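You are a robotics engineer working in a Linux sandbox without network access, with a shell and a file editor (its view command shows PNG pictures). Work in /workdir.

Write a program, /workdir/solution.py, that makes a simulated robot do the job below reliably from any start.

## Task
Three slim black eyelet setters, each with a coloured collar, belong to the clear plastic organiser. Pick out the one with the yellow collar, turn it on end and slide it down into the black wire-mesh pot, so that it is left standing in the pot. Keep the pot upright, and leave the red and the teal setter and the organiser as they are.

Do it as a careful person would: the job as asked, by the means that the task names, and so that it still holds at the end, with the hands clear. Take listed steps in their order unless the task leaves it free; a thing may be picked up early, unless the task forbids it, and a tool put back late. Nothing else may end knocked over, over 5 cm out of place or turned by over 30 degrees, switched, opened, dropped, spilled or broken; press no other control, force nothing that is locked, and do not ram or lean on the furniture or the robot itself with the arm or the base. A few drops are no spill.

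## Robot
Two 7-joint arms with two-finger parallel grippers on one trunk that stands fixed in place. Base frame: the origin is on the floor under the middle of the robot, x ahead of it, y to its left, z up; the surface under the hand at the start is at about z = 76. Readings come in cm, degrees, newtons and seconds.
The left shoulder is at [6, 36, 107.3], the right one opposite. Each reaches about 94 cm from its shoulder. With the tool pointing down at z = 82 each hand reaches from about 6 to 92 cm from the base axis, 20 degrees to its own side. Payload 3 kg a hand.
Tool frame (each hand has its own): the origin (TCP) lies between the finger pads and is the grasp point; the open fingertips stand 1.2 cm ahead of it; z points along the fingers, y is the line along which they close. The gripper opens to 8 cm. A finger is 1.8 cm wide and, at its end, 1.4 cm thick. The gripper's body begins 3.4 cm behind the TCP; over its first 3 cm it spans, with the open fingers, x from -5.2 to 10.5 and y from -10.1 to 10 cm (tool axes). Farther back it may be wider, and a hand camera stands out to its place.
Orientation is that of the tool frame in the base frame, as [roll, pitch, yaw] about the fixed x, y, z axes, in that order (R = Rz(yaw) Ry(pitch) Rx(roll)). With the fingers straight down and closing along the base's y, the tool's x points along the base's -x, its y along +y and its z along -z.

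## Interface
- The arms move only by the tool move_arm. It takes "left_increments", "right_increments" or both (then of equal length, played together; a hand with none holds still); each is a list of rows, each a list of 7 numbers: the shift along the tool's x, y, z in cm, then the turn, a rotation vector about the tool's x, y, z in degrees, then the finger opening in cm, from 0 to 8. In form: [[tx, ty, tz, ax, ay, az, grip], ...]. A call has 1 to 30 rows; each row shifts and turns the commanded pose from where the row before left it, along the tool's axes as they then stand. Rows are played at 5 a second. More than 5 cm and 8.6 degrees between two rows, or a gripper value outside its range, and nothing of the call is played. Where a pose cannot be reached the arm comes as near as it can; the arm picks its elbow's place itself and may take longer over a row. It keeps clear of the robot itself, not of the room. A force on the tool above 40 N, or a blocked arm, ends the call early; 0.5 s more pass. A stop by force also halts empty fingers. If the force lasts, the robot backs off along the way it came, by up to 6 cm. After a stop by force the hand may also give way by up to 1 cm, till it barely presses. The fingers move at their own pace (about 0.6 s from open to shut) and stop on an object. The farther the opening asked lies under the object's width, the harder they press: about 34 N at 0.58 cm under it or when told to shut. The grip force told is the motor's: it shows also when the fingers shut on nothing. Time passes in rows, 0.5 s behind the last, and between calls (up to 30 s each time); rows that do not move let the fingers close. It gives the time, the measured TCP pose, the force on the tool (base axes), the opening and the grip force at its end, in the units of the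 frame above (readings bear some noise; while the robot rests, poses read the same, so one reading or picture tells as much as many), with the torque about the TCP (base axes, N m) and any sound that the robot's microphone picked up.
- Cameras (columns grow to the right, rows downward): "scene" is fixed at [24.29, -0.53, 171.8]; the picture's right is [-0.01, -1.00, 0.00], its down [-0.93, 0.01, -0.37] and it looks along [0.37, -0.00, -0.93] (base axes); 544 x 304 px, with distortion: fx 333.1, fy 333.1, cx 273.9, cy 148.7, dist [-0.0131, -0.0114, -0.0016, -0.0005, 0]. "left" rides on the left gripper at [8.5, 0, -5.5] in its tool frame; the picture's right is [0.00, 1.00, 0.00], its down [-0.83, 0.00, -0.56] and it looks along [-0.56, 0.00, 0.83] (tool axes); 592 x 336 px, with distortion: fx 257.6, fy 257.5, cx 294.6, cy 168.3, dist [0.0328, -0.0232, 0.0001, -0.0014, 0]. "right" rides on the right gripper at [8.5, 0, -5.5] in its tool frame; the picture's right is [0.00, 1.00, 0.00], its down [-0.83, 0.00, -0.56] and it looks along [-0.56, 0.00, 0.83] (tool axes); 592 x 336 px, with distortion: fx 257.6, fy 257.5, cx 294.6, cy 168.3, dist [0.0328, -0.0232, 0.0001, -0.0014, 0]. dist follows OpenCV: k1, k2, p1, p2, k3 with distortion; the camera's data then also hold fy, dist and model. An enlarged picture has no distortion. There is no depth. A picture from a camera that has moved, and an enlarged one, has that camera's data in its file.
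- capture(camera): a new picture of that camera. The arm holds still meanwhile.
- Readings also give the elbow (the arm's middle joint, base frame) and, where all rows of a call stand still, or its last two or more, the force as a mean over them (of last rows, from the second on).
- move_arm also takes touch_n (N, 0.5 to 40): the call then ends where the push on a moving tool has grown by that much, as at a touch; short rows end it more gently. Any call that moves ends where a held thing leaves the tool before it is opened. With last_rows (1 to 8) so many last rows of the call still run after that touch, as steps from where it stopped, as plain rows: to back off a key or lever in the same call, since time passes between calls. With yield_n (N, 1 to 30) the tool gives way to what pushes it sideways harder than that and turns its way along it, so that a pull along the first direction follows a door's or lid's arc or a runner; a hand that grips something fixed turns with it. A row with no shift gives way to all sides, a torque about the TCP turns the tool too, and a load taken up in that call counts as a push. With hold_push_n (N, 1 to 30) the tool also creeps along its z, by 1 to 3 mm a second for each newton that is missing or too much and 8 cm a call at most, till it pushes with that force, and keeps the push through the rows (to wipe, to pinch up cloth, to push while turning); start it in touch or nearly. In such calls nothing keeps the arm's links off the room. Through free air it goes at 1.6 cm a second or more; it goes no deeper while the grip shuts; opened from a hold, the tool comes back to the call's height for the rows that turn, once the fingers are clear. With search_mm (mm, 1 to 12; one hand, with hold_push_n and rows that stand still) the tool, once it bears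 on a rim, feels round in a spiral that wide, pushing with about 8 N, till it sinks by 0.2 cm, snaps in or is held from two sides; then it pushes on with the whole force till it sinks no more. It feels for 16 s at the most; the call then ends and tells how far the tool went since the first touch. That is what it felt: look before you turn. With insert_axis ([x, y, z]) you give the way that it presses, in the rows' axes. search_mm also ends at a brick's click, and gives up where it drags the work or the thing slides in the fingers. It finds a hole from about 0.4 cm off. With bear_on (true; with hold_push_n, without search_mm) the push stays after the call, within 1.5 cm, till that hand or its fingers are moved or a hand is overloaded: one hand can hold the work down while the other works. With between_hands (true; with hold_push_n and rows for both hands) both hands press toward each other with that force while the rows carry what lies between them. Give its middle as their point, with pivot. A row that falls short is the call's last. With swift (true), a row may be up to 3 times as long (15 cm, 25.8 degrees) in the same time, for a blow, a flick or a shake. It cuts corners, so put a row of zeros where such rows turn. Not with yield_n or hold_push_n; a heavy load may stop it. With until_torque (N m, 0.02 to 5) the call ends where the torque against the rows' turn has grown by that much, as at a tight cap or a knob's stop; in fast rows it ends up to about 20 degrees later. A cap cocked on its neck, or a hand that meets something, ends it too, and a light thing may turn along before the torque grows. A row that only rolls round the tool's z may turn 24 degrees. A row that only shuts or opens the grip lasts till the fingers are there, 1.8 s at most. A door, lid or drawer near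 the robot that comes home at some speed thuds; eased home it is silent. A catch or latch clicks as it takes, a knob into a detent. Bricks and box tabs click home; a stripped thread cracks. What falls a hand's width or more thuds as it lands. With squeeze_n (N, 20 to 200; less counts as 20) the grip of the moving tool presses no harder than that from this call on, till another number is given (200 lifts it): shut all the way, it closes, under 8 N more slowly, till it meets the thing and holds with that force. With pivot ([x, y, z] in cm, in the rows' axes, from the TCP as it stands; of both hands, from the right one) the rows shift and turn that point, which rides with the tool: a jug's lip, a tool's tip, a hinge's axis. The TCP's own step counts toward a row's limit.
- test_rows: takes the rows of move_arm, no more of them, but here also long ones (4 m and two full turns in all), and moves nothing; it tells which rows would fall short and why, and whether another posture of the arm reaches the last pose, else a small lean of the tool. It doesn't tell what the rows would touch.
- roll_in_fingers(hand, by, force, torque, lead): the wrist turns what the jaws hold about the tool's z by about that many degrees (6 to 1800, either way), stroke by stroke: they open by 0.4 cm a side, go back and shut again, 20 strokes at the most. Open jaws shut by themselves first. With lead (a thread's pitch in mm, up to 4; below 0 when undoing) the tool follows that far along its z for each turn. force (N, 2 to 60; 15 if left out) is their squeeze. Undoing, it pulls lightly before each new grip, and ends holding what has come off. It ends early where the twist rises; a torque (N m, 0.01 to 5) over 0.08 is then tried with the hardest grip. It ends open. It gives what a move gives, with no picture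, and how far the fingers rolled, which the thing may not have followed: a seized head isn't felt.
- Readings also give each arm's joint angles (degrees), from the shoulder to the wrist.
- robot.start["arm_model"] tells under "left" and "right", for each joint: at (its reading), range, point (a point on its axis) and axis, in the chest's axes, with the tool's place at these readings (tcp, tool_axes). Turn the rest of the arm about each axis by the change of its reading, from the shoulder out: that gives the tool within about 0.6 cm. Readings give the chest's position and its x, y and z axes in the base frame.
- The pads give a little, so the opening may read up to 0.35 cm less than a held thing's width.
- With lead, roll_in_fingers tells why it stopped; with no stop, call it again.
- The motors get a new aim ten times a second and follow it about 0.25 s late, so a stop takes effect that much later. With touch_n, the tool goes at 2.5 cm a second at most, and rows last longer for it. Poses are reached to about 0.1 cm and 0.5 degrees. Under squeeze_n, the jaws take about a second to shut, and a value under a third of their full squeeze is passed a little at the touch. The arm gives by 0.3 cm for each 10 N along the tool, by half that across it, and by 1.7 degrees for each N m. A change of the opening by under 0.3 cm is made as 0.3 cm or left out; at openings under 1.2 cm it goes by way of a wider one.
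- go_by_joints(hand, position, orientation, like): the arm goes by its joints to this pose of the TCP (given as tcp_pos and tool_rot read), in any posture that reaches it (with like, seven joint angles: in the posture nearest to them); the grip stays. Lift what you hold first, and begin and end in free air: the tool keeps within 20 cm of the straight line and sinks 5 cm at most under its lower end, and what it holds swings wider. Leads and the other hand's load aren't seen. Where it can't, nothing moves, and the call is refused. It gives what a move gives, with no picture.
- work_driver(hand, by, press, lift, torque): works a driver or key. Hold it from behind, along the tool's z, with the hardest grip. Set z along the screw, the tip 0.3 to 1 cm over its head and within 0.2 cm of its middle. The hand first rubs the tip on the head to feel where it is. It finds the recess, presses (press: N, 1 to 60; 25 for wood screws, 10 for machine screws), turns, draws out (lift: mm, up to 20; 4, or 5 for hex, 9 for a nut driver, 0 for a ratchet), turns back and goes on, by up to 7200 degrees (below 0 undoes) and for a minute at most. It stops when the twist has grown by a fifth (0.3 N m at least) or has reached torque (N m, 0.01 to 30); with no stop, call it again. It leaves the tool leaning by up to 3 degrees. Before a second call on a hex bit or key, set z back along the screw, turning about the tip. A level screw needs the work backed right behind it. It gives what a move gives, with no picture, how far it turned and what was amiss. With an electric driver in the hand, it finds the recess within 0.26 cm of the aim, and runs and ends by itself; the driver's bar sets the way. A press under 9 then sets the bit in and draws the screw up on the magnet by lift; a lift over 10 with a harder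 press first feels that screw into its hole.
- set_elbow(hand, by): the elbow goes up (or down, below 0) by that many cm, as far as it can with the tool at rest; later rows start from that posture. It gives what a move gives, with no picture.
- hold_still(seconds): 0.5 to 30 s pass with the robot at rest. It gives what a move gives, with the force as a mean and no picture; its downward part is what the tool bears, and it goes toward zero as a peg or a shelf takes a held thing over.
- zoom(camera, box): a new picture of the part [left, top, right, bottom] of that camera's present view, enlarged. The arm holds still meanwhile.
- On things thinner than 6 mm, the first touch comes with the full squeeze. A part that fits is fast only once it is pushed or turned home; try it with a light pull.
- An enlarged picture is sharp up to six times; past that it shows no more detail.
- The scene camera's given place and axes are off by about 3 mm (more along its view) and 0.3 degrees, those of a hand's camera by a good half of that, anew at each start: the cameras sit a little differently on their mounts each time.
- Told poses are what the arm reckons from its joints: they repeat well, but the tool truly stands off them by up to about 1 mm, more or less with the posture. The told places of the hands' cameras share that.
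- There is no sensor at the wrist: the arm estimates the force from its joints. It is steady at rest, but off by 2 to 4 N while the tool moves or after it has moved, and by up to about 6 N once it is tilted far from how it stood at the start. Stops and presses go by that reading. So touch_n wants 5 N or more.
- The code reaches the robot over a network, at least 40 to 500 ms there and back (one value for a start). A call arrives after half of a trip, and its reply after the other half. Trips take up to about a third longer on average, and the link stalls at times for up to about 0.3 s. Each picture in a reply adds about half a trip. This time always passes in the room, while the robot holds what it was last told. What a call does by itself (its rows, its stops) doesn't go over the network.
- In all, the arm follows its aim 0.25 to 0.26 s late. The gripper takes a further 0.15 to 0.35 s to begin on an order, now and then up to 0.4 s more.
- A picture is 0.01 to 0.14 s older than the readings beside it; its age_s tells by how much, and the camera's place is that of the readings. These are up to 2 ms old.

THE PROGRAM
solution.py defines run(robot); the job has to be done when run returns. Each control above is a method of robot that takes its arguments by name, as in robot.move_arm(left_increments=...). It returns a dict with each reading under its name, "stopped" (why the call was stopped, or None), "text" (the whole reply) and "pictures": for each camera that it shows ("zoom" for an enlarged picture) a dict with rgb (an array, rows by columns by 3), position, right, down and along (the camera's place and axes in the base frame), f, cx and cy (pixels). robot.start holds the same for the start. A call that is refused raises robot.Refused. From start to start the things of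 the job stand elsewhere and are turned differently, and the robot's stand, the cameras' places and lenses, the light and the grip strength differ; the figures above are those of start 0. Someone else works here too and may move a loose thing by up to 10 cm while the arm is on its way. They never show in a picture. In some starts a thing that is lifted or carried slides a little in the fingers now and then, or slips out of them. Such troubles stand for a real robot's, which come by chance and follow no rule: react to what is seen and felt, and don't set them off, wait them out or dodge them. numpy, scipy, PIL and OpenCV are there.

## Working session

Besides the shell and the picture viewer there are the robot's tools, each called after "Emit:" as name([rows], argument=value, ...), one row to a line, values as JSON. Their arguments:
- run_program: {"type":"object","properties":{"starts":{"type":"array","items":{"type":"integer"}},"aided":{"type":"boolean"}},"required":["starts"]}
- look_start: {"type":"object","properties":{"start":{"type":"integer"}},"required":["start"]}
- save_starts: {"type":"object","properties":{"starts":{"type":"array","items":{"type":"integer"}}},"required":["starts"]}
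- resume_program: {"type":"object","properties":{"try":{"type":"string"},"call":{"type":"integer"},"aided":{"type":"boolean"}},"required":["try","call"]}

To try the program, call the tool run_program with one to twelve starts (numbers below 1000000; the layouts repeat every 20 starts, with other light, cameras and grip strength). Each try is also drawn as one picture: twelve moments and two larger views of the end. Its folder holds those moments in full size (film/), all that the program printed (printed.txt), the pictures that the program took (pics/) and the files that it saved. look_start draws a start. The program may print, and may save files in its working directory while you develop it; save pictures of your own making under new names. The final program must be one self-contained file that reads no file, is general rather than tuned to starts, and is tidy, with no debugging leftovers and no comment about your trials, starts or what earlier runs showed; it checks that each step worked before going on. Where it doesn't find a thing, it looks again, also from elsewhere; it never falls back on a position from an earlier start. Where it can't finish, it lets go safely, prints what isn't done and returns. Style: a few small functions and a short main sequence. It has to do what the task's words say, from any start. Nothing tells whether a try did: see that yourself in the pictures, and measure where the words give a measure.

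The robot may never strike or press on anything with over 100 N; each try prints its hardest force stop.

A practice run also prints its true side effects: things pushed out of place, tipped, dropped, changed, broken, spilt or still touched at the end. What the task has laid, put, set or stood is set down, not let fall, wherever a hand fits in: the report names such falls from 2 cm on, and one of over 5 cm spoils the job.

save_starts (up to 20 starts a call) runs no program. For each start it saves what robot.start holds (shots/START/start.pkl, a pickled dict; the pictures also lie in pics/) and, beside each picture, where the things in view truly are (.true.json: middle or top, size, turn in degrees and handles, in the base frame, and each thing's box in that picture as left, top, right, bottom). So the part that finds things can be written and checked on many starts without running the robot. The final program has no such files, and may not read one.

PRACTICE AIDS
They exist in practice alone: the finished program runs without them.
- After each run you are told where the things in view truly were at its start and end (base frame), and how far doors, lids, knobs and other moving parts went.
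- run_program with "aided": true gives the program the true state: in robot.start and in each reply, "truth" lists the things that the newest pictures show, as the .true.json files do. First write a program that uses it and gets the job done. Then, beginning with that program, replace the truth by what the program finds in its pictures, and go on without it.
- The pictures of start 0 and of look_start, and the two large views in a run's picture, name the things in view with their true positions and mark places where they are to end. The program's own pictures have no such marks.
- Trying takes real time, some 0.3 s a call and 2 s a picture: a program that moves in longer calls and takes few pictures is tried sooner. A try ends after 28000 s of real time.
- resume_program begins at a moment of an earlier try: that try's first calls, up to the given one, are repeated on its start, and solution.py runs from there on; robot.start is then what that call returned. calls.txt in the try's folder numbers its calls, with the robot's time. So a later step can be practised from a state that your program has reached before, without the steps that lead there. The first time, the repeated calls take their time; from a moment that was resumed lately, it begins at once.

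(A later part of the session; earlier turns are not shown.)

Emit:
run_program(starts=[67,68,69,70,71,72,73,75,76,77,78,79], aided=true)

```text
start 67: the program ran to its end; ended at 94 s after 63 calls; force stops 0; side effects: none; picture: runs/026_start67/film.png
truly, at the start (base frame, cm): yellow eyelet setter middle [81.5, 1.2, 84.0], turned -90.0 degrees; tool pot middle [49.5, -12.0, 80.9], turned 61.0 degrees; gem jar lid middle [62.9, 10.3, 78.2], turned -90.0 degrees; torn envelope middle [64.7, 16.0, 78.2], turned -90.0 degrees; purple gem jar middle [64.2, 10.3, 78.2], turned -90.0 degrees; green button middle [64.9, 18.2, 77.4], turned -70.0 degrees; topaz gem jar middle [66.2, 10.3, 78.2], turned -90.0 degrees; maroon button middle [66.0, 18.2, 77.4], turned -70.0 degrees; brad box middle [64.9, 16.2, 76.7], turned -90.0 degrees; amber gem jar middle [68.2, 10.3, 78.2], turned -90.0 degrees; mauve gem jar middle [70.2, 10.3, 78.2], turned -90.0 degrees; ribbon slide middle [65.7, 4.8, 76.3], turned -90.0 degrees; bead organiser middle [70.1, 5.0, 78.7], turned -90.0 degrees; rose gem jar middle [72.2, 10.3, 78.2], turned -90.0 degrees; gold star snap box middle [65.7, -0.5, 77.3], turned -91.0 degrees; seed bead bag middle [73.4, 16.2, 78.8], turned -90.0 degrees
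truly, at the end (base frame, cm): yellow eyelet setter middle [51.3, -12.1, 81.0], turned 178.0 degrees; tool pot middle [49.5, -12.0, 80.9], turned 61.0 degrees; yellow setter grip middle [52.3, -11.9, 85.3], slid to -0.0 (shut 0.0, open 4.0); press lever middle [75.1, 54.0, 90.2], turned to -48.0 degrees (shut -48.0, open 1.0); setting mat middle [68.0, -28.5, 76.1], turned -88.0 degrees; eyelet dish middle [70.0, -48.0, 77.2], turned -90.0 degrees; torn envelope middle [64.7, 16.0, 78.2], turned -90.0 degrees
truly, parts that move: press lever turns from -48 (shut) to 1 (open) degrees: -48 at the start, -48 to -48 on the way, -48 at the end; teal setter grip slides from 0 (shut) to 40 (open) mm: -0 at the start, -0 to -0 on the way, -0 at the end; yellow setter grip slides from 0 (shut) to 40 (open) mm: -0 at the start, -0 to 0.2 on the way, -0 at the end; organiser lid turns from 0 (shut) to 144 (open) degrees: 144.1 at the start, 144.1 to 144.2 on the way, 144.2 at the end; red setter grip slides from 0 (shut) to 40 (open) mm: -0 at the start, -0 to -0 on the way, -0 at the end
Done.

start 68: the program ran to its end; ended at 109 s after 63 calls; force stops 0; side effects: none; picture: runs/026_start68/film.png
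truly, at the start (base frame, cm): yellow eyelet setter middle [81.5, 1.2, 84.0], turned -90.0 degrees; tool pot middle [43.1, -13.8, 80.9], turned 76.0 degrees; setting mat middle [68.0, -28.5, 76.1], turned -89.0 degrees; eyelet dish middle [70.0, -48.0, 77.2], turned -90.0 degrees; torn envelope middle [64.7, 16.0, 78.2], turned -90.0 degrees; purple gem jar middle [64.2, 10.3, 78.2], turned -90.0 degrees; maroon button middle [66.0, 18.1, 77.4], turned -70.0 degrees; blue leather blank middle [83.5, -35.8, 76.1], turned -59.0 degrees; brad box middle [64.9, 16.2, 76.7], turned -90.0 degrees; eyelet pot lid middle [64.9, -6.1, 78.8], turned -90.0 degrees; topaz gem jar middle [66.2, 10.3, 78.2], turned -90.0 degrees; red leather blank middle [84.9, -28.4, 76.1], turned -98.0 degrees; tan leather blank middle [83.5, -22.5, 76.1], turned -77.0 degrees; amber gem jar middle [68.2, 10.3, 78.2], turned -90.0 degrees; letter charm middle [63.3, 6.6, 76.3], turned -90.0 degrees; eyelet pot middle [64.7, -6.1, 77.5], turned -90.0 degrees
truly, at the end (base frame, cm): yellow eyelet setter middle [45.1, -13.8, 81.0], turned -179.0 degrees; tool pot middle [43.1, -13.8, 80.9], turned 76.0 degrees; yellow setter grip middle [46.0, -13.8, 85.4], slid to -0.0 (shut 0.0, open 4.0); setting mat middle [68.0, -28.5, 76.1], turned -89.0 degrees; eyelet dish middle [70.0, -48.0, 77.2], turned -90.0 degrees; torn envelope middle [64.7, 16.0, 78.2], turned -90.0 degrees
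truly, parts that move: press lever turns from -48 (shut) to 1 (open) degrees: -48 at the start, -48 to -48 on the way, -48 at the end; teal setter grip slides from 0 (shut) to 40 (open) mm: -0 at the start, -0 to -0 on the way, -0 at the end; yellow setter grip slides from 0 (shut) to 40 (open) mm: -0 at the start, -0 to 0.2 on the way, -0 at the end; organiser lid turns from 0 (shut) to 144 (open) degrees: 144.1 at the start, 144.1 to 144.2 on the way, 144.2 at the end; red setter grip slides from 0 (shut) to 40 (open) mm: -0 at the start, -0 to -0 on the way, -0 at the end
Done.

start 69: the program ran to its end; ended at 93 s after 63 calls; force stops 0; side effects: none; picture: runs/026_start69/film.png
truly, at the start (base frame, cm): yellow eyelet setter middle [81.5, 6.2, 84.0], turned -90.0 degrees; tool pot middle [43.4, -13.8, 80.9], turned 162.0 degrees; teal setter grip middle [80.5, 16.5, 83.3], slid to -0.0 (shut 0.0, open 4.0); teal eyelet setter middle [84.3, 17.4, 85.8], turned 99.0 degrees; gem jar lid middle [62.9, 15.3, 78.2], turned -90.0 degrees; purple gem jar middle [64.2, 15.3, 78.2], turned -90.0 degrees; topaz gem jar middle [66.2, 15.3, 78.2], turned -90.0 degrees; red eyelet setter middle [82.4, 20.9, 84.2], turned -90.0 degrees; amber gem jar middle [68.2, 15.3, 78.2], turned -90.0 degrees; red setter grip middle [86.0, 20.9, 86.8], slid to -0.0 (shut 0.0, open 4.0); torn envelope middle [64.7, 21.0, 78.2], turned -90.0 degrees; mauve gem jar middle [70.2, 15.3, 78.2], turned -90.0 degrees; rose gem jar middle [72.2, 15.3, 78.2], turned -90.0 degrees; maroon button middle [66.0, 23.2, 77.4], turned -70.0 degrees; organiser lid middle [85.1, 9.9, 85.4], turned to 144.1 degrees (shut 0.0, open 144.0); green button middle [64.9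, 23.2, 77.4], turned -70.0 degrees
truly, at the end (base frame, cm): yellow eyelet setter middle [45.2, -13.5, 81.0], turned 178.0 degrees; tool pot middle [43.4, -13.8, 80.9], turned 162.0 degrees; yellow setter grip middle [46.2, -13.2, 85.4], slid to -0.0 (shut 0.0, open 4.0); torn envelope middle [64.7, 21.0, 78.2], turned -90.0 degrees; eyelet dish middle [70.0, -43.0, 77.2], turned -90.0 degrees; brad box middle [64.9, 21.2, 76.7], turned -90.0 degrees; press lever middle [75.1, 59.0, 90.2], turned to -48.0 degrees (shut -48.0, open 1.0); gem jar lid middle [62.9, 15.3, 78.2], turned -90.0 degrees; setting mat middle [68.0, -23.5, 76.1], turned -88.0 degrees; purple gem jar middle [64.2, 15.3, 78.2], turned -90.0 degrees
truly, parts that move: teal setter grip slides from 0 (shut) to 40 (open) mm: -0 at the start, -0 to -0 on the way, -0 at the end; red setter grip slides from 0 (shut) to 40 (open) mm: -0 at the start, -0 to -0 on the way, -0 at the end; organiser lid turns from 0 (shut) to 144 (open) degrees: 144.1 at the start, 144.1 to 144.2 on the way, 144.2 at the end; press lever turns from -48 (shut) to 1 (open) degrees: -48 at the start, -48 to -48 on the way, -48 at the end; yellow setter grip slides from 0 (shut) to 40 (open) mm: -0 at the start, -0 to 0.2 on the way, -0 at the end
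Done.

start 70: the program ran to its end; ended at 118 s after 63 calls; force stops 0; side effects: none; picture: runs/026_start70/film.png
truly, at the start (base frame, cm): yellow eyelet setter middle [86.5, 6.2, 84.0], turned -90.0 degrees; tool pot middle [57.7, -12.5, 80.9], turned 96.0 degrees; torn envelope middle [69.7, 21.0, 78.2], turned -90.0 degrees; maroon button middle [71.0, 23.2, 77.4], turned -70.0 degrees; gem jar lid middle [67.9, 15.3, 78.2], turned -90.0 degrees; brad box middle [69.9, 21.2, 76.7], turned -90.0 degrees; purple gem jar middle [69.2, 15.3, 78.2], turned -90.0 degrees; topaz gem jar middle [71.2, 15.3, 78.2], turned -90.0 degrees; amber gem jar middle [73.2, 15.3, 78.2], turned -90.0 degrees; mauve gem jar middle [75.2, 15.3, 78.2], turned -90.0 degrees; letter charm middle [68.3, 11.6, 76.3], turned -90.0 degrees; seed bead bag middle [78.4, 21.2, 78.8], turned -90.0 degrees; leaf charm packet middle [77.5, 21.1, 76.8], turned -90.0 degrees; rose gem jar middle [77.2, 15.3, 78.2], turned -90.0 degrees; ribbon slide middle [70.7, 9.8, 76.3], turned -90.0 degrees; red eyelet setter middle [87.4, 20.9, 84.2], turned -90.0 degrees
truly, at the end (base frame, cm): yellow eyelet setter middle [59.4, -12.4, 81.0], turned -180.0 degrees; tool pot middle [57.7, -12.5, 80.9], turned 96.0 degrees; yellow setter grip middle [60.5, -12.3, 85.3], slid to -0.0 (shut 0.0, open 4.0); torn envelope middle [69.7, 21.0, 78.2], turned -90.0 degrees
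truly, parts that move: yellow setter grip slides from 0 (shut) to 40 (open) mm: -0 at the start, -0 to 0.3 on the way, -0 at the end; organiser lid turns from 0 (shut) to 144 (open) degrees: 144.1 at the start, 144.1 to 144.2 on the way, 144.2 at the end; teal setter grip slides from 0 (shut) to 40 (open) mm: -0 at the start, -0 to -0 on the way, -0 at the end; red setter grip slides from 0 (shut) to 40 (open) mm: -0 at the start, -0 to -0 on the way, -0 at the end
Done.

start 71: the program ran to its end; ended at 132 s after 95 calls; force stops 0; side effects: none; picture: runs/026_start71/film.png
truly, at the start (base frame, cm): yellow eyelet setter middle [76.5, 1.2, 84.0], turned -90.0 degrees; tool pot middle [48.7, -14.6, 80.9], turned -18.0 degrees; setting mat middle [63.0, -28.5, 76.1], turned -89.0 degrees; eyelet pot lid middle [59.9, -6.1, 78.8], turned -90.0 degrees; gem jar lid middle [57.9, 10.3, 78.2], turned -90.0 degrees; purple gem jar middle [59.2, 10.3, 78.2], turned -90.0 degrees; torn envelope middle [59.7, 16.0, 78.2], turned -90.0 degrees; topaz gem jar middle [61.2, 10.3, 78.2], turned -90.0 degrees; eyelet pot middle [59.7, -6.1, 77.5], turned -90.0 degrees; amber gem jar middle [63.2, 10.3, 78.2], turned -90.0 degrees; green button middle [59.9, 18.2, 77.4], turned -70.0 degrees; maroon button middle [61.0, 18.1, 77.4], turned -70.0 degrees; teal setter grip middle [75.5, 11.5, 83.3], slid to -0.0 (shut 0.0, open 4.0); mauve gem jar middle [65.2, 10.3, 78.2], turned -90.0 degrees; brad box middle [59.9, 16.2, 76.7], turned -90.0 degrees; teal eyelet setter middle [79.3, 12.3, 85.8], turned 99.0 degrees
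truly, at the end (base frame, cm): yellow eyelet setter middle [50.6, -14.3, 81.0], turned 179.0 degrees; tool pot middle [48.7, -14.6, 80.9], turned -18.0 degrees; yellow setter grip middle [51.5, -14.0, 85.4], slid to -0.0 (shut 0.0, open 4.0); eyelet dish middle [65.0, -48.0, 77.2], turned -90.0 degrees; setting mat middle [63.0, -28.5, 76.1], turned -89.0 degrees; torn envelope middle [59.7, 16.0, 78.2], turned -90.0 degrees; brad box middle [59.9, 16.2, 76.7], turned -90.0 degrees; embossing press middle [67.7, 54.0, 79.2], turned -90.0 degrees; gem jar lid middle [57.9, 10.3, 78.2], turned -90.0 degrees
truly, parts that move: teal setter grip slides from 0 (shut) to 40 (open) mm: -0 at the start, -0 to -0 on the way, -0 at the end; press lever turns from -48 (shut) to 1 (open) degrees: -48 at the start, -48 to -48 on the way, -48 at the end; yellow setter grip slides from 0 (shut) to 40 (open) mm: -0 at the start, -0 to 0.1 on the way, -0 at the end; organiser lid turns from 0 (shut) to 144 (open) degrees: 144.1 at the start, 144.1 to 144.5 on the way, 144.5 at the end; red setter grip slides from 0 (shut) to 40 (open) mm: -0 at the start, -0 to -0 on the way, -0 at the end
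Looking afresh: the setter slipped out of the fingers
Done.

start 72: the program ran to its end; ended at 96 s after 63 calls; force stops 0; side effects: none; picture: runs/026_start72/film.png
truly, at the start (base frame, cm): yellow eyelet setter middle [76.5, 6.2, 84.0], turned -90.0 degrees; tool pot middle [38.9, -10.2, 80.9], turned -95.0 degrees; setting mat middle [63.0, -23.5, 76.1], turned -88.0 degrees; eyelet dish middle [65.0, -43.0, 77.2], turned -90.0 degrees; black eyelet middle [63.4, -43.4, 77.0], turned -90.0 degrees; torn envelope middle [59.7, 21.0, 78.2], turned -90.0 degrees; gem jar lid middle [57.9, 15.3, 78.2], turned -90.0 degrees; purple gem jar middle [59.2, 15.3, 78.2], turned -90.0 degrees; green button middle [59.9, 23.2, 77.4], turned -70.0 degrees; maroon button middle [61.0, 23.2, 77.4], turned -70.0 degrees; blue leather blank middle [78.5, -30.8, 76.1], turned -59.0 degrees; topaz gem jar middle [61.2, 15.3, 78.2], turned -90.0 degrees; black button middle [62.1, 23.2, 77.3], turned -70.0 degrees; brad box middle [59.9, 21.2, 76.7], turned -90.0 degrees; amber gem jar middle [63.2, 15.3, 78.2], turned -90.0 degrees; red leather blank middle [79.9, -23.4, 76.1], turned -98.0 degrees
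truly, at the end (base frame, cm): yellow eyelet setter middle [40.7, -10.3, 81.0], turned 180.0 degrees; tool pot middle [38.9, -10.2, 80.9], turned -95.0 degrees; yellow setter grip middle [41.8, -10.4, 85.4], slid to -0.0 (shut 0.0, open 4.0); eyelet dish middle [65.0, -43.0, 77.2], turned -90.0 degrees; torn envelope middle [59.7, 21.0, 78.2], turned -90.0 degrees; brad box middle [59.9, 21.2, 76.7], turned -90.0 degrees; gem jar lid middle [57.9, 15.3, 78.2], turned -90.0 degrees; setting mat middle [63.0, -23.5, 76.1], turned -88.0 degrees; purple gem jar middle [59.2, 15.3, 78.2], turned -90.0 degrees; topaz gem jar middle [61.2, 15.3, 78.2], turned -90.0 degrees; amber gem jar middle [63.2, 15.3, 78.2], turned -90.0 degrees; seed bead bag middle [68.4, 21.2, 78.8], turned -90.0 degrees; leaf charm packet middle [67.5, 21.1, 76.8], turned -90.0 degrees; letter charm middle [58.3, 11.6, 76.3], turned -90.0 degrees
truly, parts that move: press lever turns from -48 (shut) to 1 (open) degrees: -48 at the start, -48 to -48 on the way, -48 at the end; teal setter grip slides from 0 (shut) to 40 (open) mm: -0 at the start, -0 to -0 on the way, -0 at the end; yellow setter grip slides from 0 (shut) to 40 (open) mm: -0 at the start, -0 to 0.1 on the way, -0 at the end; organiser lid turns from 0 (shut) to 144 (open) degrees: 144.1 at the start, 144.1 to 144.2 on the way, 144.2 at the end; red setter grip slides from 0 (shut) to 40 (open) mm: -0 at the start, -0 to -0 on the way, -0 at the end
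Done.

start 73: the program ran to its end; ended at 509 s after 267 calls; force stops 0; side effects: none; picture: runs/026_start73/film.png
truly, at the start (base frame, cm): yellow eyelet setter middle [86.5, 6.2, 84.0], turned -90.0 degrees; tool pot middle [50.9, -13.3, 80.9], turned 151.0 degrees; gem jar lid middle [67.9, 15.3, 78.2], turned -90.0 degrees; purple gem jar middle [69.2, 15.3, 78.2], turned -90.0 degrees; torn envelope middle [69.7, 21.0, 78.2], turned -90.0 degrees; topaz gem jar middle [71.2, 15.3, 78.2], turned -90.0 degrees; letter charm middle [68.3, 11.6, 76.3], turned -90.0 degrees; brad box middle [69.9, 21.2, 76.7], turned -90.0 degrees; maroon button middle [71.0, 23.2, 77.4], turned -70.0 degrees; amber gem jar middle [73.2, 15.3, 78.2], turned -90.0 degrees; ribbon slide middle [70.7, 9.8, 76.3], turned -90.0 degrees; gold star snap box middle [70.7, 4.5, 77.3], turned -91.0 degrees; mauve gem jar middle [75.2, 15.3, 78.2], turned -90.0 degrees; eyelet pot lid middle [69.9, -1.1, 78.8], turned -90.0 degrees; bead organiser middle [75.1, 10.0, 78.7], turned -90.0 degrees
truly, at the end (base frame, cm): yellow eyelet setter middle [52.7, -13.2, 81.0], turned 0.0 degrees; tool pot middle [50.9, -13.3, 80.9], turned 151.0 degrees; yellow setter grip middle [53.8, -13.3, 85.3], slid to -0.0 (shut 0.0, open 4.0); torn envelope middle [69.7, 21.0, 78.2], turned -90.0 degrees
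truly, parts that move: yellow setter grip slides from 0 (shut) to 40 (open) mm: -0 at the start, -0 to 0.2 on the way, -0 at the end; organiser lid turns from 0 (shut) to 144 (open) degrees: 144.1 at the start, 144.1 to 144.6 on the way, 144.6 at the end; teal setter grip slides from 0 (shut) to 40 (open) mm: -0 at the start, -0 to -0 on the way, -0 at the end; red setter grip slides from 0 (shut) to 40 (open) mm: -0 at the start, -0 to -0 on the way, -0 at the end
Looking afresh: the setter slipped out of the fingers
Looking afresh: the setter slipped out of the fingers
Looking afresh: the setter slipped out of the fingers
Looking afresh: the setter slipped out of the fingers
Looking afresh: the setter slipped out of the fingers
Looking afresh: the setter slipped out of the fingers
Done.

start 75: the program ran to its end; ended at 102 s after 64 calls; force stops 0; side effects: none; picture: runs/026_start75/film.png
truly, at the start (base frame, cm): yellow eyelet setter middle [81.5, 11.2, 84.0], turned -90.0 degrees; tool pot middle [38.7, 2.4, 80.9], turned 97.0 degrees; gem jar lid middle [62.9, 20.3, 78.2], turned -90.0 degrees; torn envelope middle [64.7, 26.0, 78.2], turned -90.0 degrees; purple gem jar middle [64.2, 20.3, 78.2], turned -90.0 degrees; green button middle [64.9, 28.2, 77.4], turned -70.0 degrees; maroon button middle [66.0, 28.1, 77.4], turned -70.0 degrees; topaz gem jar middle [66.2, 20.3, 78.2], turned -90.0 degrees; brad box middle [65.0, 26.2, 76.7], turned -90.0 degrees; amber gem jar middle [68.2, 20.3, 78.2], turned -90.0 degrees; mauve gem jar middle [70.2, 20.3, 78.2], turned -90.0 degrees; ribbon slide middle [65.7, 14.8, 76.3], turned -90.0 degrees; rose gem jar middle [72.2, 20.3, 78.2], turned -90.0 degrees; bead organiser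 middle [70.1, 15.0, 78.7], turned -90.0 degrees; seed bead bag middle [73.4, 26.2, 78.8], turned -90.0 degrees; gold star snap box middle [65.7, 9.5, 77.3], turned -91.0 degrees
truly, at the end (base frame, cm): yellow eyelet setter middle [40.7, 2.4, 81.0], turned 179.0 degrees; tool pot middle [38.7, 2.4, 80.9], turned 97.0 degrees; torn envelope middle [64.7, 26.0, 78.2], turned -90.0 degrees; brad box middle [65.0, 26.2, 76.7], turned -90.0 degrees; eyelet dish middle [70.0, -38.0, 77.2], turned -90.0 degrees; purple gem jar middle [64.2, 20.3, 78.2], turned -90.0 degrees; yellow setter grip middle [41.6, 2.3, 85.4], slid to -0.0 (shut 0.0, open 4.0); topaz gem jar middle [66.2, 20.3, 78.2], turned -90.0 degrees; bead scale tare button middle [61.4, -66.5, 77.9], slid to -0.0 (shut 0.0, open 0.2); amber gem jar middle [68.2, 20.3, 78.2], turned -90.0 degrees
truly, parts that move: teal setter grip slides from 0 (shut) to 40 (open) mm: -0 at the start, -0 to -0 on the way, -0 at the end; yellow setter grip slides from 0 (shut) to 40 (open) mm: -0 at the start, -0 to 0.1 on the way, -0 at the end; organiser lid turns from 0 (shut) to 144 (open) degrees: 144.1 at the start, 144.1 to 144.2 on the way, 144.2 at the end; red setter grip slides from 0 (shut) to 40 (open) mm: -0 at the start, -0 to -0 on the way, -0 at the end; bead scale tare button slides from 0 (shut) to 2 (open) mm: -0 at the start, -0 to -0 on the way, -0 at the end
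Done.

start 76: the program ran to its end; ended at 97 s after 63 calls; force stops 0; side effects: none; picture: runs/026_start76/film.png
truly, at the start (base frame, cm): yellow eyelet setter middle [81.5, 6.2, 84.0], turned -90.0 degrees; tool pot middle [41.3, -17.5, 80.9], turned 50.0 degrees; setting mat middle [68.0, -23.5, 76.1], turned -89.0 degrees; eyelet dish middle [70.0, -43.0, 77.2], turned -90.0 degrees; red setter grip middle [86.0, 20.9, 86.8], slid to -0.0 (shut 0.0, open 4.0); teal eyelet setter middle [84.3, 17.3, 85.8], turned 99.0 degrees; red eyelet setter middle [82.4, 20.8, 84.2], turned -90.0 degrees; teal setter grip middle [80.5, 16.5, 83.3], slid to -0.0 (shut 0.0, open 4.0); torn envelope middle [64.7, 21.0, 78.2], turned -90.0 degrees; purple gem jar middle [64.2, 15.3, 78.2], turned -90.0 degrees; gem jar lid middle [62.9, 15.3, 78.2], turned -90.0 degrees; topaz gem jar middle [66.2, 15.3, 78.2], turned -90.0 degrees; amber gem jar middle [68.2, 15.3, 78.2], turned -90.0 degrees; maroon button middle [66.0, 23.1, 77.4], turned -70.0 degrees; green button middle [64.9, 23.2, 77.4], turned -70.0 degrees; black button middle [67.1, 23.1, 77.3], turned -70.0 degrees
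truly, at the end (base frame, cm): yellow eyelet setter middle [43.3, -17.8, 81.0], turned 180.0 degrees; tool pot middle [41.3, -17.5, 80.9], turned 50.0 degrees; yellow setter grip middle [44.2, -17.9, 85.4], slid to -0.0 (shut 0.0, open 4.0); torn envelope middle [64.7, 21.0, 78.2], turned -90.0 degrees; eyelet dish middle [70.0, -43.0, 77.2], turned -90.0 degrees; brad box middle [64.9, 21.2, 76.7], turned -90.0 degrees; gem jar lid middle [62.9, 15.3, 78.2], turned -90.0 degrees; setting mat middle [68.0, -23.5, 76.1], turned -89.0 degrees; purple gem jar middle [64.2, 15.3, 78.2], turned -90.0 degrees
truly, parts that move: red setter grip slides from 0 (shut) to 40 (open) mm: -0 at the start, -0 to -0 on the way, -0 at the end; teal setter grip slides from 0 (shut) to 40 (open) mm: -0 at the start, -0 to -0 on the way, -0 at the end; press lever turns from -48 (shut) to 1 (open) degrees: -48 at the start, -48 to -48 on the way, -48 at the end; yellow setter grip slides from 0 (shut) to 40 (open) mm: -0 at the start, -0 to 0.3 on the way, -0 at the end; organiser lid turns from 0 (shut) to 144 (open) degrees: 144.1 at the start, 144.1 to 144.2 on the way, 144.2 at the end
Done.

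start 77: the program ran to its end; ended at 108 s after 63 calls; force stops 0; side effects: none; picture: runs/026_start77/film.png
truly, at the start (base frame, cm): yellow eyelet setter middle [81.5, 6.2, 84.0], turned -90.0 degrees; tool pot middle [52.7, -15.5, 80.9], turned -29.0 degrees; teal eyelet setter middle [84.3, 17.3, 85.8], turned 99.0 degrees; red setter grip middle [86.0, 20.9, 86.8], slid to -0.0 (shut 0.0, open 4.0); red eyelet setter middle [82.4, 20.8, 84.2], turned -90.0 degrees; teal setter grip middle [80.5, 16.5, 83.3], slid to -0.0 (shut 0.0, open 4.0); organiser lid middle [85.1, 9.9, 85.4], turned to 144.1 degrees (shut 0.0, open 144.0); yellow setter grip middle [85.2, 6.2, 86.5], slid to -0.0 (shut 0.0, open 4.0); topaz gem jar middle [66.2, 15.3, 78.2], turned -90.0 degrees; purple gem jar middle [64.2, 15.3, 78.2], turned -90.0 degrees; amber gem jar middle [68.2, 15.3, 78.2], turned -90.0 degrees; torn envelope middle [64.7, 21.0, 78.2], turned -90.0 degrees; setting mat middle [68.0, -23.5, 76.1], turned -89.0 degrees; gem jar lid middle [62.9, 15.3, 78.2], turned -90.0 degrees; mauve gem jar middle [70.2, 15.3, 78.2], turned -90.0 degrees; rose gem jar middle [72.2, 15.3, 78.2], turned -90.0 degrees
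truly, at the end (base frame, cm): yellow eyelet setter middle [54.5, -15.5, 81.0], turned 179.0 degrees; tool pot middle [52.7, -15.5, 80.9], turned -29.0 degrees; yellow setter grip middle [55.5, -15.3, 85.4], slid to -0.0 (shut 0.0, open 4.0); torn envelope middle [64.7, 21.0, 78.2], turned -90.0 degrees; eyelet dish middle [70.0, -43.0, 77.2], turned -90.0 degrees; brad box middle [64.9, 21.2, 76.7], turned -90.0 degrees; gem jar lid middle [62.9, 15.3, 78.2], turned -90.0 degrees; setting mat middle [68.0, -23.5, 76.1], turned -89.0 degrees; purple gem jar middle [64.2, 15.3, 78.2], turned -90.0 degrees
truly, parts that move: red setter grip slides from 0 (shut) to 40 (open) mm: -0 at the start, -0 to -0 on the way, -0 at the end; teal setter grip slides from 0 (shut) to 40 (open) mm: -0 at the start, -0 to -0 on the way, -0 at the end; organiser lid turns from 0 (shut) to 144 (open) degrees: 144.1 at the start, 144.1 to 144.2 on the way, 144.2 at the end; yellow setter grip slides from 0 (shut) to 40 (open) mm: -0 at the start, -0 to -0 on the way, -0 at the end; press lever turns from -48 (shut) to 1 (open) degrees: -48 at the start, -48 to -48 on the way, -48 at the end
Done.

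start 78: the program ran to its end; ended at 125 s after 64 calls; force stops 0; side effects: none; picture: runs/026_start78/film.png
truly, at the start (base frame, cm): yellow eyelet setter middle [81.5, 6.2, 84.0], turned -90.0 degrees; tool pot middle [38.3, -3.9, 80.9], turned -169.0 degrees; red eyelet setter middle [82.4, 20.9, 84.2], turned -90.0 degrees; red setter grip middle [86.0, 20.9, 86.8], slid to -0.0 (shut 0.0, open 4.0); torn envelope middle [64.7, 21.0, 78.2], turned -90.0 degrees; maroon button middle [66.0, 23.2, 77.4], turned -70.0 degrees; green button middle [64.9, 23.2, 77.4], turned -70.0 degrees; teal eyelet setter middle [84.3, 17.4, 85.8], turned 99.0 degrees; black button middle [67.1, 23.2, 77.3], turned -70.0 degrees; teal setter grip middle [80.5, 16.5, 83.3], slid to -0.0 (shut 0.0, open 4.0); gem jar lid middle [62.9, 15.3, 78.2], turned -90.0 degrees; purple gem jar middle [64.2, 15.3, 78.2], turned -90.0 degrees; brad box middle [64.9, 21.2, 76.7], turned -90.0 degrees; topaz gem jar middle [66.2, 15.3, 78.2], turned -90.0 degrees; seed bead bag middle [73.4, 21.2, 78.8], turned -90.0 degrees; amber gem jar middle [68.2, 15.3, 78.2], turned -90.0 degrees
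truly, at the end (base frame, cm): yellow eyelet setter middle [40.3, -3.9, 81.0], turned 178.0 degrees; tool pot middle [38.3, -3.9, 80.9], turned -169.0 degrees; yellow setter grip middle [41.2, -3.9, 85.4], slid to -0.0 (shut 0.0, open 4.0); eyelet dish middle [70.0, -43.0, 77.2], turned -90.0 degrees; torn envelope middle [64.7, 21.0, 78.2], turned -90.0 degrees; brad box middle [64.9, 21.2, 76.7], turned -90.0 degrees; press lever middle [75.1, 59.0, 90.2], turned to -48.0 degrees (shut -48.0, open 1.0); setting mat middle [68.0, -23.5, 76.1], turned -88.0 degrees; purple gem jar middle [64.2, 15.3, 78.2], turned -90.0 degrees
truly, parts that move: red setter grip slides from 0 (shut) to 40 (open) mm: -0 at the start, -0 to -0 on the way, -0 at the end; teal setter grip slides from 0 (shut) to 40 (open) mm: -0 at the start, -0 to -0 on the way, -0 at the end; press lever turns from -48 (shut) to 1 (open) degrees: -48 at the start, -48 to -48 on the way, -48 at the end; yellow setter grip slides from 0 (shut) to 40 (open) mm: -0 at the start, -0 to 0.1 on the way, -0 at the end; organiser lid turns from 0 (shut) to 144 (open) degrees: 144.1 at the start, 144.1 to 144.2 on the way, 144.2 at the end
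Done.

start 79: the program ran to its end; ended at 105 s after 63 calls; force stops 0; side effects: none; picture: runs/026_start79/film.png
truly, at the start (base frame, cm): yellow eyelet setter middle [76.5, 6.2, 84.0], turned -90.0 degrees; tool pot middle [44.3, -21.0, 80.9], turned -104.0 degrees; teal eyelet setter middle [79.3, 17.3, 85.8], turned 99.0 degrees; yellow setter grip middle [80.2, 6.2, 86.5], slid to -0.0 (shut 0.0, open 4.0); teal setter grip middle [75.5, 16.5, 83.3], slid to -0.0 (shut 0.0, open 4.0); organiser lid middle [80.1, 9.9, 85.4], turned to 144.1 degrees (shut 0.0, open 144.0); red setter grip middle [81.0, 20.9, 86.8], slid to -0.0 (shut 0.0, open 4.0); red eyelet setter middle [77.4, 20.8, 84.2], turned -90.0 degrees; mauve gem jar middle [65.2, 15.3, 78.2], turned -90.0 degrees; amber gem jar middle [63.2, 15.3, 78.2], turned -90.0 degrees; rose gem jar middle [67.2, 15.3, 78.2], turned -90.0 degrees; topaz gem jar middle [61.2, 15.3, 78.2], turned -90.0 degrees; navy gem jar middle [69.2, 15.2, 78.2], turned -90.0 degrees; bead organiser middle [65.1, 10.0, 78.7], turned -90.0 degrees; purple gem jar middle [59.2, 15.3, 78.2], turned -90.0 degrees; black star snap box middle [71.3, 4.5, 79.0], turned -90.0 degrees
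truly, at the end (base frame, cm): yellow eyelet setter middle [46.0, -20.9, 81.0], turned 179.0 degrees; tool pot middle [44.3, -21.0, 80.9], turned -104.0 degrees; yellow setter grip middle [47.1, -20.9, 85.3], slid to -0.0 (shut 0.0, open 4.0); eyelet dish middle [65.0, -43.0, 77.2], turned -90.0 degrees; press lever middle [70.1, 59.0, 90.2], turned to -48.0 degrees (shut -48.0, open 1.0); torn envelope middle [59.7, 21.0, 78.2], turned -90.0 degrees; brad box middle [59.9, 21.2, 76.7], turned -90.0 degrees; setting mat middle [63.0, -23.5, 76.1], turned -89.0 degrees; gem jar lid middle [57.9, 15.3, 78.2], turned -90.0 degrees; purple gem jar middle [59.2, 15.3, 78.2], turned -90.0 degrees; topaz gem jar middle [61.2, 15.3, 78.2], turned -90.0 degrees; amber gem jar middle [63.2, 15.3, 78.2], turned -90.0 degrees; seed bead bag middle [68.4, 21.2, 78.8], turned -90.0 degrees; leaf charm packet middle [67.5, 21.1, 76.8], turned -90.0 degrees; letter charm middle [58.3, 11.6, 76.3], turned -90.0 degrees
truly, parts that move: yellow setter grip slides from 0 (shut) to 40 (open) mm: -0 at the start, -0 to 0.2 on the way, -0 at the end; teal setter grip slides from 0 (shut) to 40 (open) mm: -0 at the start, -0 to -0 on the way, -0 at the end; organiser lid turns from 0 (shut) to 144 (open) degrees: 144.1 at the start, 144.1 to 144.2 on the way, 144.2 at the end; red setter grip slides from 0 (shut) to 40 (open) mm: -0 at the start, -0 to -0 on the way, -0 at the end; press lever turns from -48 (shut) to 1 (open) degrees: -48 at the start, -48 to -48 on the way, -48 at the end
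Done.
```

```bash
cd /workdir && cat build.sh && ./build.sh final && wc -l solution.py && sed -n 1,330p solution.py
```

```text
#!/bin/sh
if [ "$1" = final ]; then cat part_see.py part_move.py | grep -v '# DEV' > solution.py; else cat part_see.py part_move.py part_dev.py plans.py > solution.py; fi
python -c "import solution" && wc -l solution.py
711 solution.py
711 solution.py
"""Stand the yellow-collared eyelet setter in the wire-mesh pot.

One hand picks the setter up by its middle and passes it to the other, which takes
it end-on by its grip, lowers it to the pot's floor and lets go.  Lengths are in cm.
"""
from collections import namedtuple
from contextlib import suppress
from itertools import product

import cv2
import numpy as np
from scipy import ndimage
from scipy.spatial.transform import Rotation

TABLE_Z = 76.0
POT_RADIUS, POT_HEIGHT, POT_FLOOR = 3.9, 9.8, 0.35
ORGANISER_DEPTH, ORGANISER_WIDTH, ORGANISER_HEIGHT, LID_SLOPE = 16.6, 29.6, 5.4, 0.73
# The setter's parts: from and to (measured from its tip), and radius.
COLLAR, SPRING, GRIP = (0.8, 2.85, 0.69), (3.3, 9.3, 0.47), (9.7, 11.8, 0.69)
COLLAR_AT, LENGTH = 1.82, 12.5
X, Y, Z = np.eye(3)

DOWN = Rotation.from_rotvec(np.pi * Y)
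CAMERA, SIGHT = np.array([8.5, 0, -5.5]), np.array([-0.56, 0, 0.83])
# Points on the gripper's body, camera and fingers, and in the space that they sweep on the way down.
GRIPPER = np.array([[x, y, -3.4] for x in np.linspace(-5.2, 10.5, 7) for y in range(-10, 11, 2)
                    if x < 5.3 or abs(y) < 5] + [[x, y, -1] for x in (-0.9, 0.9) for y in (-3, 3)])
SWEPT = np.vstack([GRIPPER - back * Z for back in range(0, 13, 3)])
FINGERTIPS = np.array(list(product((-0.9, 0.9), (-2.6, 2.6), [1.2])))
CARRY_Z, CLEAR_Z = 95.0, 100.0
SEARCH_PLACES = (73, 6), (51, -10), (52, 20), (73, -20), (59, -34), (73, 30)
POT_LIKELY, POT_SURE = 0.42, 0.56
SETTER_GLIMPSED, SETTER_LIKELY, SETTER_SURE = 0.2, 0.26, 0.38
MOST_ROUNDS, MOST_SETBACKS = 40, 12

# A hold is the distance from the tip, the depth in the jaws, the angle from the tool's z
# to the tip and the offset sideways.
END_HOLD = np.array([11.2, 0, 0, 0])
# A grasp is the distance from the tip, the hand's lean along the setter, its lean sideways,
# and whether its camera is on the tip's side (1) or the grip's.  The first is the plainest.
GRASPS = np.array(list(product((5, 4.2, 7, 1.5, 11.1), (0, -0.3, 0.3, 0.65), (0, -0.15, 0.15, -0.3, 0.3), (1, -1))))
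GRASP_WEIGHTS = np.array([0.15, 1.5, 1.5, 0.4])

Setter = namedtuple("Setter", "collar axis score")  # the axis runs from tip to grip
Pot = namedtuple("Pot", "foot score")


def unit(v):
    return v / np.maximum(np.linalg.norm(v, axis=-1, keepdims=True), 1e-9)


def point_on(setter, distance):
    """The point of the setter's axis at this distance from its tip."""
    return setter.collar + (distance - COLLAR_AT) * setter.axis


def ring(radius, count):
    angle = np.arange(count) * 2 * np.pi / count
    return radius * np.stack([np.cos(angle), np.sin(angle), 0 * angle], -1)


# ---------------------------------------------------------------- seeing

class View:
    """A picture with its camera, as maps of log brightness, blackness, texture and yellowness."""

    def __init__(self, picture):
        self.position = np.asarray(picture["position"], float)
        self.axes = np.array([picture[k] for k in ("right", "down", "along")], float)
        self.focal = np.array([picture["f"], picture.get("fy", picture["f"])])
        self.centre = np.array([picture["cx"], picture["cy"]])
        self.k1, self.k2 = picture.get("dist", (0, 0))[:2]
        log = np.log(cv2.GaussianBlur(picture["rgb"].astype(np.float32), (0, 0), 0.6) + 5)
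        self.light = log.mean(axis=2)
        self.black = np.clip((np.median(self.light) - self.light - 0.1) / 0.7, 0, 1)
        detail = np.abs(self.light - cv2.GaussianBlur(self.light, (0, 0), 1.2))
        self.texture = np.tanh(cv2.GaussianBlur(detail, (0, 0), 1.0) / 0.1)
        tint = log[..., :2] - log[..., 1:]
        tint -= np.clip(np.median(tint, axis=(0, 1)), -0.05, 0.1)
        red, yellow = tint[..., 0], tint[..., 1]
        self.yellow = (np.clip((yellow - 0.1) / 0.35, 0, 1)
                       * np.clip(2 - np.abs(red - 0.23 * yellow) / 0.09, 0, 1)
                       * np.clip((self.light - 3.3) / 0.4, 0, 1))

    def sample(self, image, points):
        """The image's values at points of the room; NaN outside the picture."""
        local = (points - self.position) @ self.axes.T
        flat = local[..., :2] / np.maximum(local[..., 2:], 1e-3)
        r2 = np.minimum((flat ** 2).sum(-1, keepdims=True), 2)
        pixel = flat * (1 + self.k1 * r2 + self.k2 * r2 ** 2) * self.focal + self.centre
        return ndimage.map_coordinates(image, [pixel[..., 1], pixel[..., 0]], order=1, cval=np.nan)

    def ray(self, pixel):
        flat = (pixel - self.centre) / self.focal
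        r2 = flat @ flat
        return unit(np.append(flat / (1 + self.k1 * r2 + self.k2 * r2 ** 2), 1) @ self.axes)

    def pixel_size(self, points):
        return np.linalg.norm(points - self.position, axis=-1, keepdims=True) / self.focal[0]


def outline_step(view, image, collars, axes, part, blur):
    """Image just inside minus just outside the outline of a part, for many poses at once."""
    start, end, radius = part
    middle = collars + ((start + end) / 2 - COLLAR_AT) * axes
    sight = unit(middle - view.position)
    side = unit(np.cross(axes, sight))
    ahead = np.cross(sight, side)
    bulge = np.cross(side, axes) * np.sign(-(axes * sight).sum(-1, keepdims=True))
    half = (end - start) / 2 * axes
    gap = np.maximum(1.2 * view.pixel_size(middle), blur)
    places = [(k * half + s * radius * side, s * side)
              for k in np.linspace(-0.75, 0.75, 3 if part != SPRING else 9) for s in (-1, 1)]
    if part != SPRING:
        places += [(e * (half + 0.8 * radius * bulge) + s * 0.55 * radius * side, e * ahead)
                   for e in (-1, 1) for s in (-1, 1)]
    edge, normal = np.moveaxis(np.array(places), 1, 0)
    return np.nan_to_num(view.sample(image, middle + edge - np.minimum(gap, radius) * normal)
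                         - view.sample(image, middle + edge + gap * normal))


def part_scores(view, collars, axes, blur):
    """How well a yellow collar, and a dark spring and grip, show at these poses (0 to 1 each)."""
    collar = outline_step(view, view.yellow, collars, axes, COLLAR, blur).mean(0)
    spring, grip = (np.tanh(-outline_step(view, view.light, collars, axes, part, blur) / 0.4).mean(0)
                    for part in (SPRING, GRIP))
    black = outline_step(view, view.black, collars, axes, GRIP, blur).mean(0)
    coils = outline_step(view, view.texture, collars, axes, SPRING, blur + 0.3).mean(0)
    return np.maximum(collar, 0), np.maximum(0.15 * spring + 0.45 * coils + 0.2 * grip + 0.3 * black, 0)


def setter_score(views, collars, axes, blur):
    collar, body = np.moveaxis([part_scores(v, collars, axes, blur) for v in views], 1, 0)
    return ((collar + body) / 4 + collar * body / 2).mean(0)


def climb(score, guess, spread, rounds=20):
    """The parameters near a guess that maximise score(parameters, blur), and their score."""
    random = np.random.default_rng(0)
    best, cover = np.asarray(guess, float), np.diag(np.square(spread))
    for blur in np.geomspace(0.45, 0.03, rounds):
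        tries = np.vstack([best, random.multivariate_normal(best, cover, 400)])
        elite = tries[np.argsort(score(tries, blur))[-40:]]
        cover = 0.8 * np.cov(elite.T) + 0.25 * cover
        best = elite.mean(0)
    return best, float(score(best[None], 0.2)[0])


def refine_setter(views, guess):
    """The best fit near a guess; a setter close to the table is taken to lie on it."""
    def score(poses, blur):
        return setter_score(views, poses[:, :3], unit(poses[:, 3:]), blur)
    pose, spread = np.append(guess.collar, guess.axis), np.repeat([0.4, 0.07], 3)
    if all(point_on(guess, end)[2] < TABLE_Z + 2 for end in (0, LENGTH)):
        pose[2::3], spread[2::3] = (TABLE_Z + COLLAR[2], 0), 0
    pose, value = climb(score, pose, spread)
    return Setter(pose[:3], unit(pose[3:]), value)


def yellow_spots(views, count):
    """Places over the work area at which the views agree on a yellow spot of a collar's size."""
    spots = []
    for view in views:
        yellow = cv2.GaussianBlur(view.yellow, (0, 0), 1.2)
        labels, n = ndimage.label(yellow > 0.4)
        for row, column in ndimage.center_of_mass(yellow, labels, range(1, n + 1)):
            ray = view.ray(np.array([column, row]))
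            line = view.position + np.arange(6, 120, 0.4)[:, None] * ray
            line = line[np.all(np.abs(line - [60, -2, TABLE_Z + 7]) < [31, 40, 7], axis=1)]
            if len(line) == 0:
                continue
            value = 0
            for other in views:
                core, around = (other.sample(other.yellow, line[:, None] + ring(r, 8) @ other.axes)
                                for r in (0.35, 1.8))
                value += np.sqrt(np.maximum(np.nan_to_num(core.mean(1) - 1.5 * around.mean(1)), 0))
            spots.append((value.max(), line[value.argmax()]))
    kept = []
    for _, spot in sorted(spots, key=lambda s: -s[0]):
        if all(np.linalg.norm(spot - other) > 1 for other in kept):
            kept.append(spot)
    return kept[:count]


def find_setter(views, ignore=()):
    """The best-fitting setter in these views, or None."""
    height = np.linspace(-1, 1, 2000)
    turn = np.arange(2000) * np.pi * (3 - np.sqrt(5))
    axes = np.stack([np.cos(turn), np.sin(turn), 0 * turn], -1) * np.sqrt(1 - height ** 2)[:, None]
    axes[:, 2] = height
    guesses = []
    for spot in yellow_spots(views, 12):
        if all(np.linalg.norm(spot - place) > 2 for place in ignore):
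            value = setter_score(views, spot[None], axes, 0.5)
            value[spot[2] + (LENGTH - COLLAR_AT) * height < TABLE_Z - 1] = 0
            guesses.append(Setter(spot, axes[value.argmax()], value.max()))
    fits = [refine_setter(views, g) for g in sorted(guesses, key=lambda g: -g.score)[:3]]
    return max(fits, key=lambda fit: fit.score, default=None)


def pot_score(view, feet, blur):
    """From 0 to 1: a thin dark rim above a dark round floor, for pots at these places."""
    def light(radius, height):
        outward = ring(1, 32)
        return view.sample(view.light, feet[:, None] + radius * outward + height * Z)

    def darker(dark, bright):
        return np.nan_to_num(np.tanh((bright - dark) / 0.3)).mean(1)

    gap = (0.25 + np.maximum(blur, 1.2 * view.pixel_size(feet)))[:, None]
    rim = light(POT_RADIUS, POT_HEIGHT - 0.3)
    outer = darker(rim, light(POT_RADIUS + gap, POT_HEIGHT - 0.3))
    inner = darker(rim, light(POT_RADIUS - gap, POT_HEIGHT - 0.3))
    floor = darker(light(POT_RADIUS - gap / 2, POT_FLOOR), light(POT_RADIUS + gap, POT_FLOOR))
    middle = darker(light(POT_RADIUS / 2, POT_FLOOR), light(POT_RADIUS * 2, POT_FLOOR))
    return (np.maximum(outer, 0) * np.maximum(floor + middle, 0) / 2) ** 0.5 * 0.7 + 0.6 * inner


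def find_pot(view, middle, reach):
    """The best-fitting pot within reach of a point."""
    def score(places, blur):
        return pot_score(view, np.column_stack([places, np.full(len(places), TABLE_Z)]), blur)
    steps = np.arange(-reach, reach, 0.5)
    grid = np.stack(np.meshgrid(middle[0] + steps, middle[1] + steps), -1)
    guess = grid.reshape(-1, 2)[np.argmax([score(row, 0.4) for row in grid])]
    place, value = climb(score, guess, [0.3, 0.3], rounds=6)
    return Pot(np.append(place, TABLE_Z), value)


def fit_held(views, tool, guess):
    """The setter's pose in the fingers.  The pads leave it free to slide along its axis and to
    turn between them."""
    def poses(holds):
        ahead = np.sin(holds[:, 2:3]) * X + np.cos(holds[:, 2:3]) * Z
        collars = (holds[:, :1] - COLLAR_AT) * ahead + holds[:, 1:2] * np.cross(ahead, Y) + holds[:, 3:] * Y
        return tool.shifted(collars).position, -tool.rotation.apply(ahead)

    def score(holds, blur):
        seen = sum(sum(part_scores(v, *poses(holds), blur)) for v in views)
        return seen - 0.03 * (((holds - guess) / [1.0, 0.15, 0.12, 0.5]) ** 2).sum(1)
    hold, value = climb(score, guess, [0.8, 0.15, 0.2, 0.15])
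    collar, axis = poses(hold[None])
    return Setter(collar[0], axis[0], value), hold


# ---------------------------------------------------------------- moving

class Trouble(Exception):
    """A step did not work out."""


class Slip(Trouble):
    """The setter has left the fingers."""


class Pose(namedtuple("Pose", "position rotation")):
    def shifted(self, offset):
        """The pose moved along its own axes."""
        return Pose(self.position + self.rotation.apply(offset), self.rotation)

    def raised(self, height):
        return Pose(self.position + max(0, height - self.position[2]) * Z, self.rotation)


class Hand:
    """One arm with its fingers and its camera.  Both hands share the newest reading."""

    def __init__(self, robot, name, reading):
        self.robot, self.name, self.reading = robot, name, reading
        self.side = 1 if name == "left" else -1
        self.opening, self.hold = 8.0, None

    def pose(self):
        turn = Rotation.from_euler("xyz", self.reading[self.name + "_tool_rot"], degrees=True)
        return Pose(np.array(self.reading[self.name + "_tcp_pos"]), turn)

    def holds(self, least=0.6, most=1.8):
        """Whether the fingers are shut on the setter, or on a thing of some other thickness."""
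        return self.opening == 0 and least < self.reading[self.name + "_grip_width"] < most

    def off(self, pose):
        return np.linalg.norm(self.pose().position - pose.position)

    def unwound(self, pose):
        """A pose as position, lean and yaw, with the yaw counted within the wrist's range."""
        turn = pose.rotation * DOWN.inv()
        least = -np.pi - 1.4 * self.side
        yaw = least + (2 * np.arctan2(*turn.as_quat()[2:]) - least) % (2 * np.pi)
        lean = (turn * Rotation.from_rotvec(-yaw * Z)).as_rotvec()
        return np.array([*pose.position, *lean[:2], yaw])

    def rows(self, poses, step, turn):
        """Rows that lead straight from pose to pose, in steps of so many cm and radians."""
        path = self.unwound(self.pose())[None]
        for goal in map(self.unwound, poses):
            count = np.linalg.norm((goal - path[-1]).reshape(2, 3), axis=1) / [step, turn]
            path = np.vstack([path[:-1], np.linspace(path[-1], goal, int(count.max()) + 2)])
        facing = Rotation.from_rotvec(path[:, 3:] * (X + Y)) * Rotation.from_rotvec(path[:, 3:] * Z) * DOWN
        shifts = facing[:-1].inv().apply(np.diff(path[:, :3], axis=0))
        turns = np.degrees((facing[:-1].inv() * facing[1:]).as_rotvec())
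        return np.column_stack([shifts, turns, np.full(len(turns), self.opening)]).tolist()

    def reaches(self, *poses):
        reply = self.robot.test_rows(**{self.name + "_increments": self.rows(poses, 30, 0.6)})
        return "every row is in reach" in reply["text"]

    def play(self, rows, **options):
        self.reading.update(self.robot.move_arm(**{self.name + "_increments": rows}, **options))

    def move(self, *poses, step=4.0, turn=0.12, **options):
        """Go through these poses in straight lines; False if the hand was stopped or fell short."""
        rows, held = self.rows(poses, step, turn), self.holds()
        for first in range(0, len(rows), 30):
            self.play(rows[first:first + 30], **options)
            if held and not self.holds():
                raise Slip("the setter slipped out of the fingers")
            if self.reading["stopped"]:
                return False
        return self.off(poses[-1]) < 1

    def travel(self, *poses):
        """Go through free air by way of these poses."""
        for pose in poses:
            if not self.move(pose):
                raise Trouble(f"the {self.name} hand was held up ({self.reading['stopped'] or 'out of reach'})")

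    def rise(self, height=CLEAR_Z):
        if self.pose().position[2] < height - 1:
            self.move(self.pose().raised(height), step=2)
```

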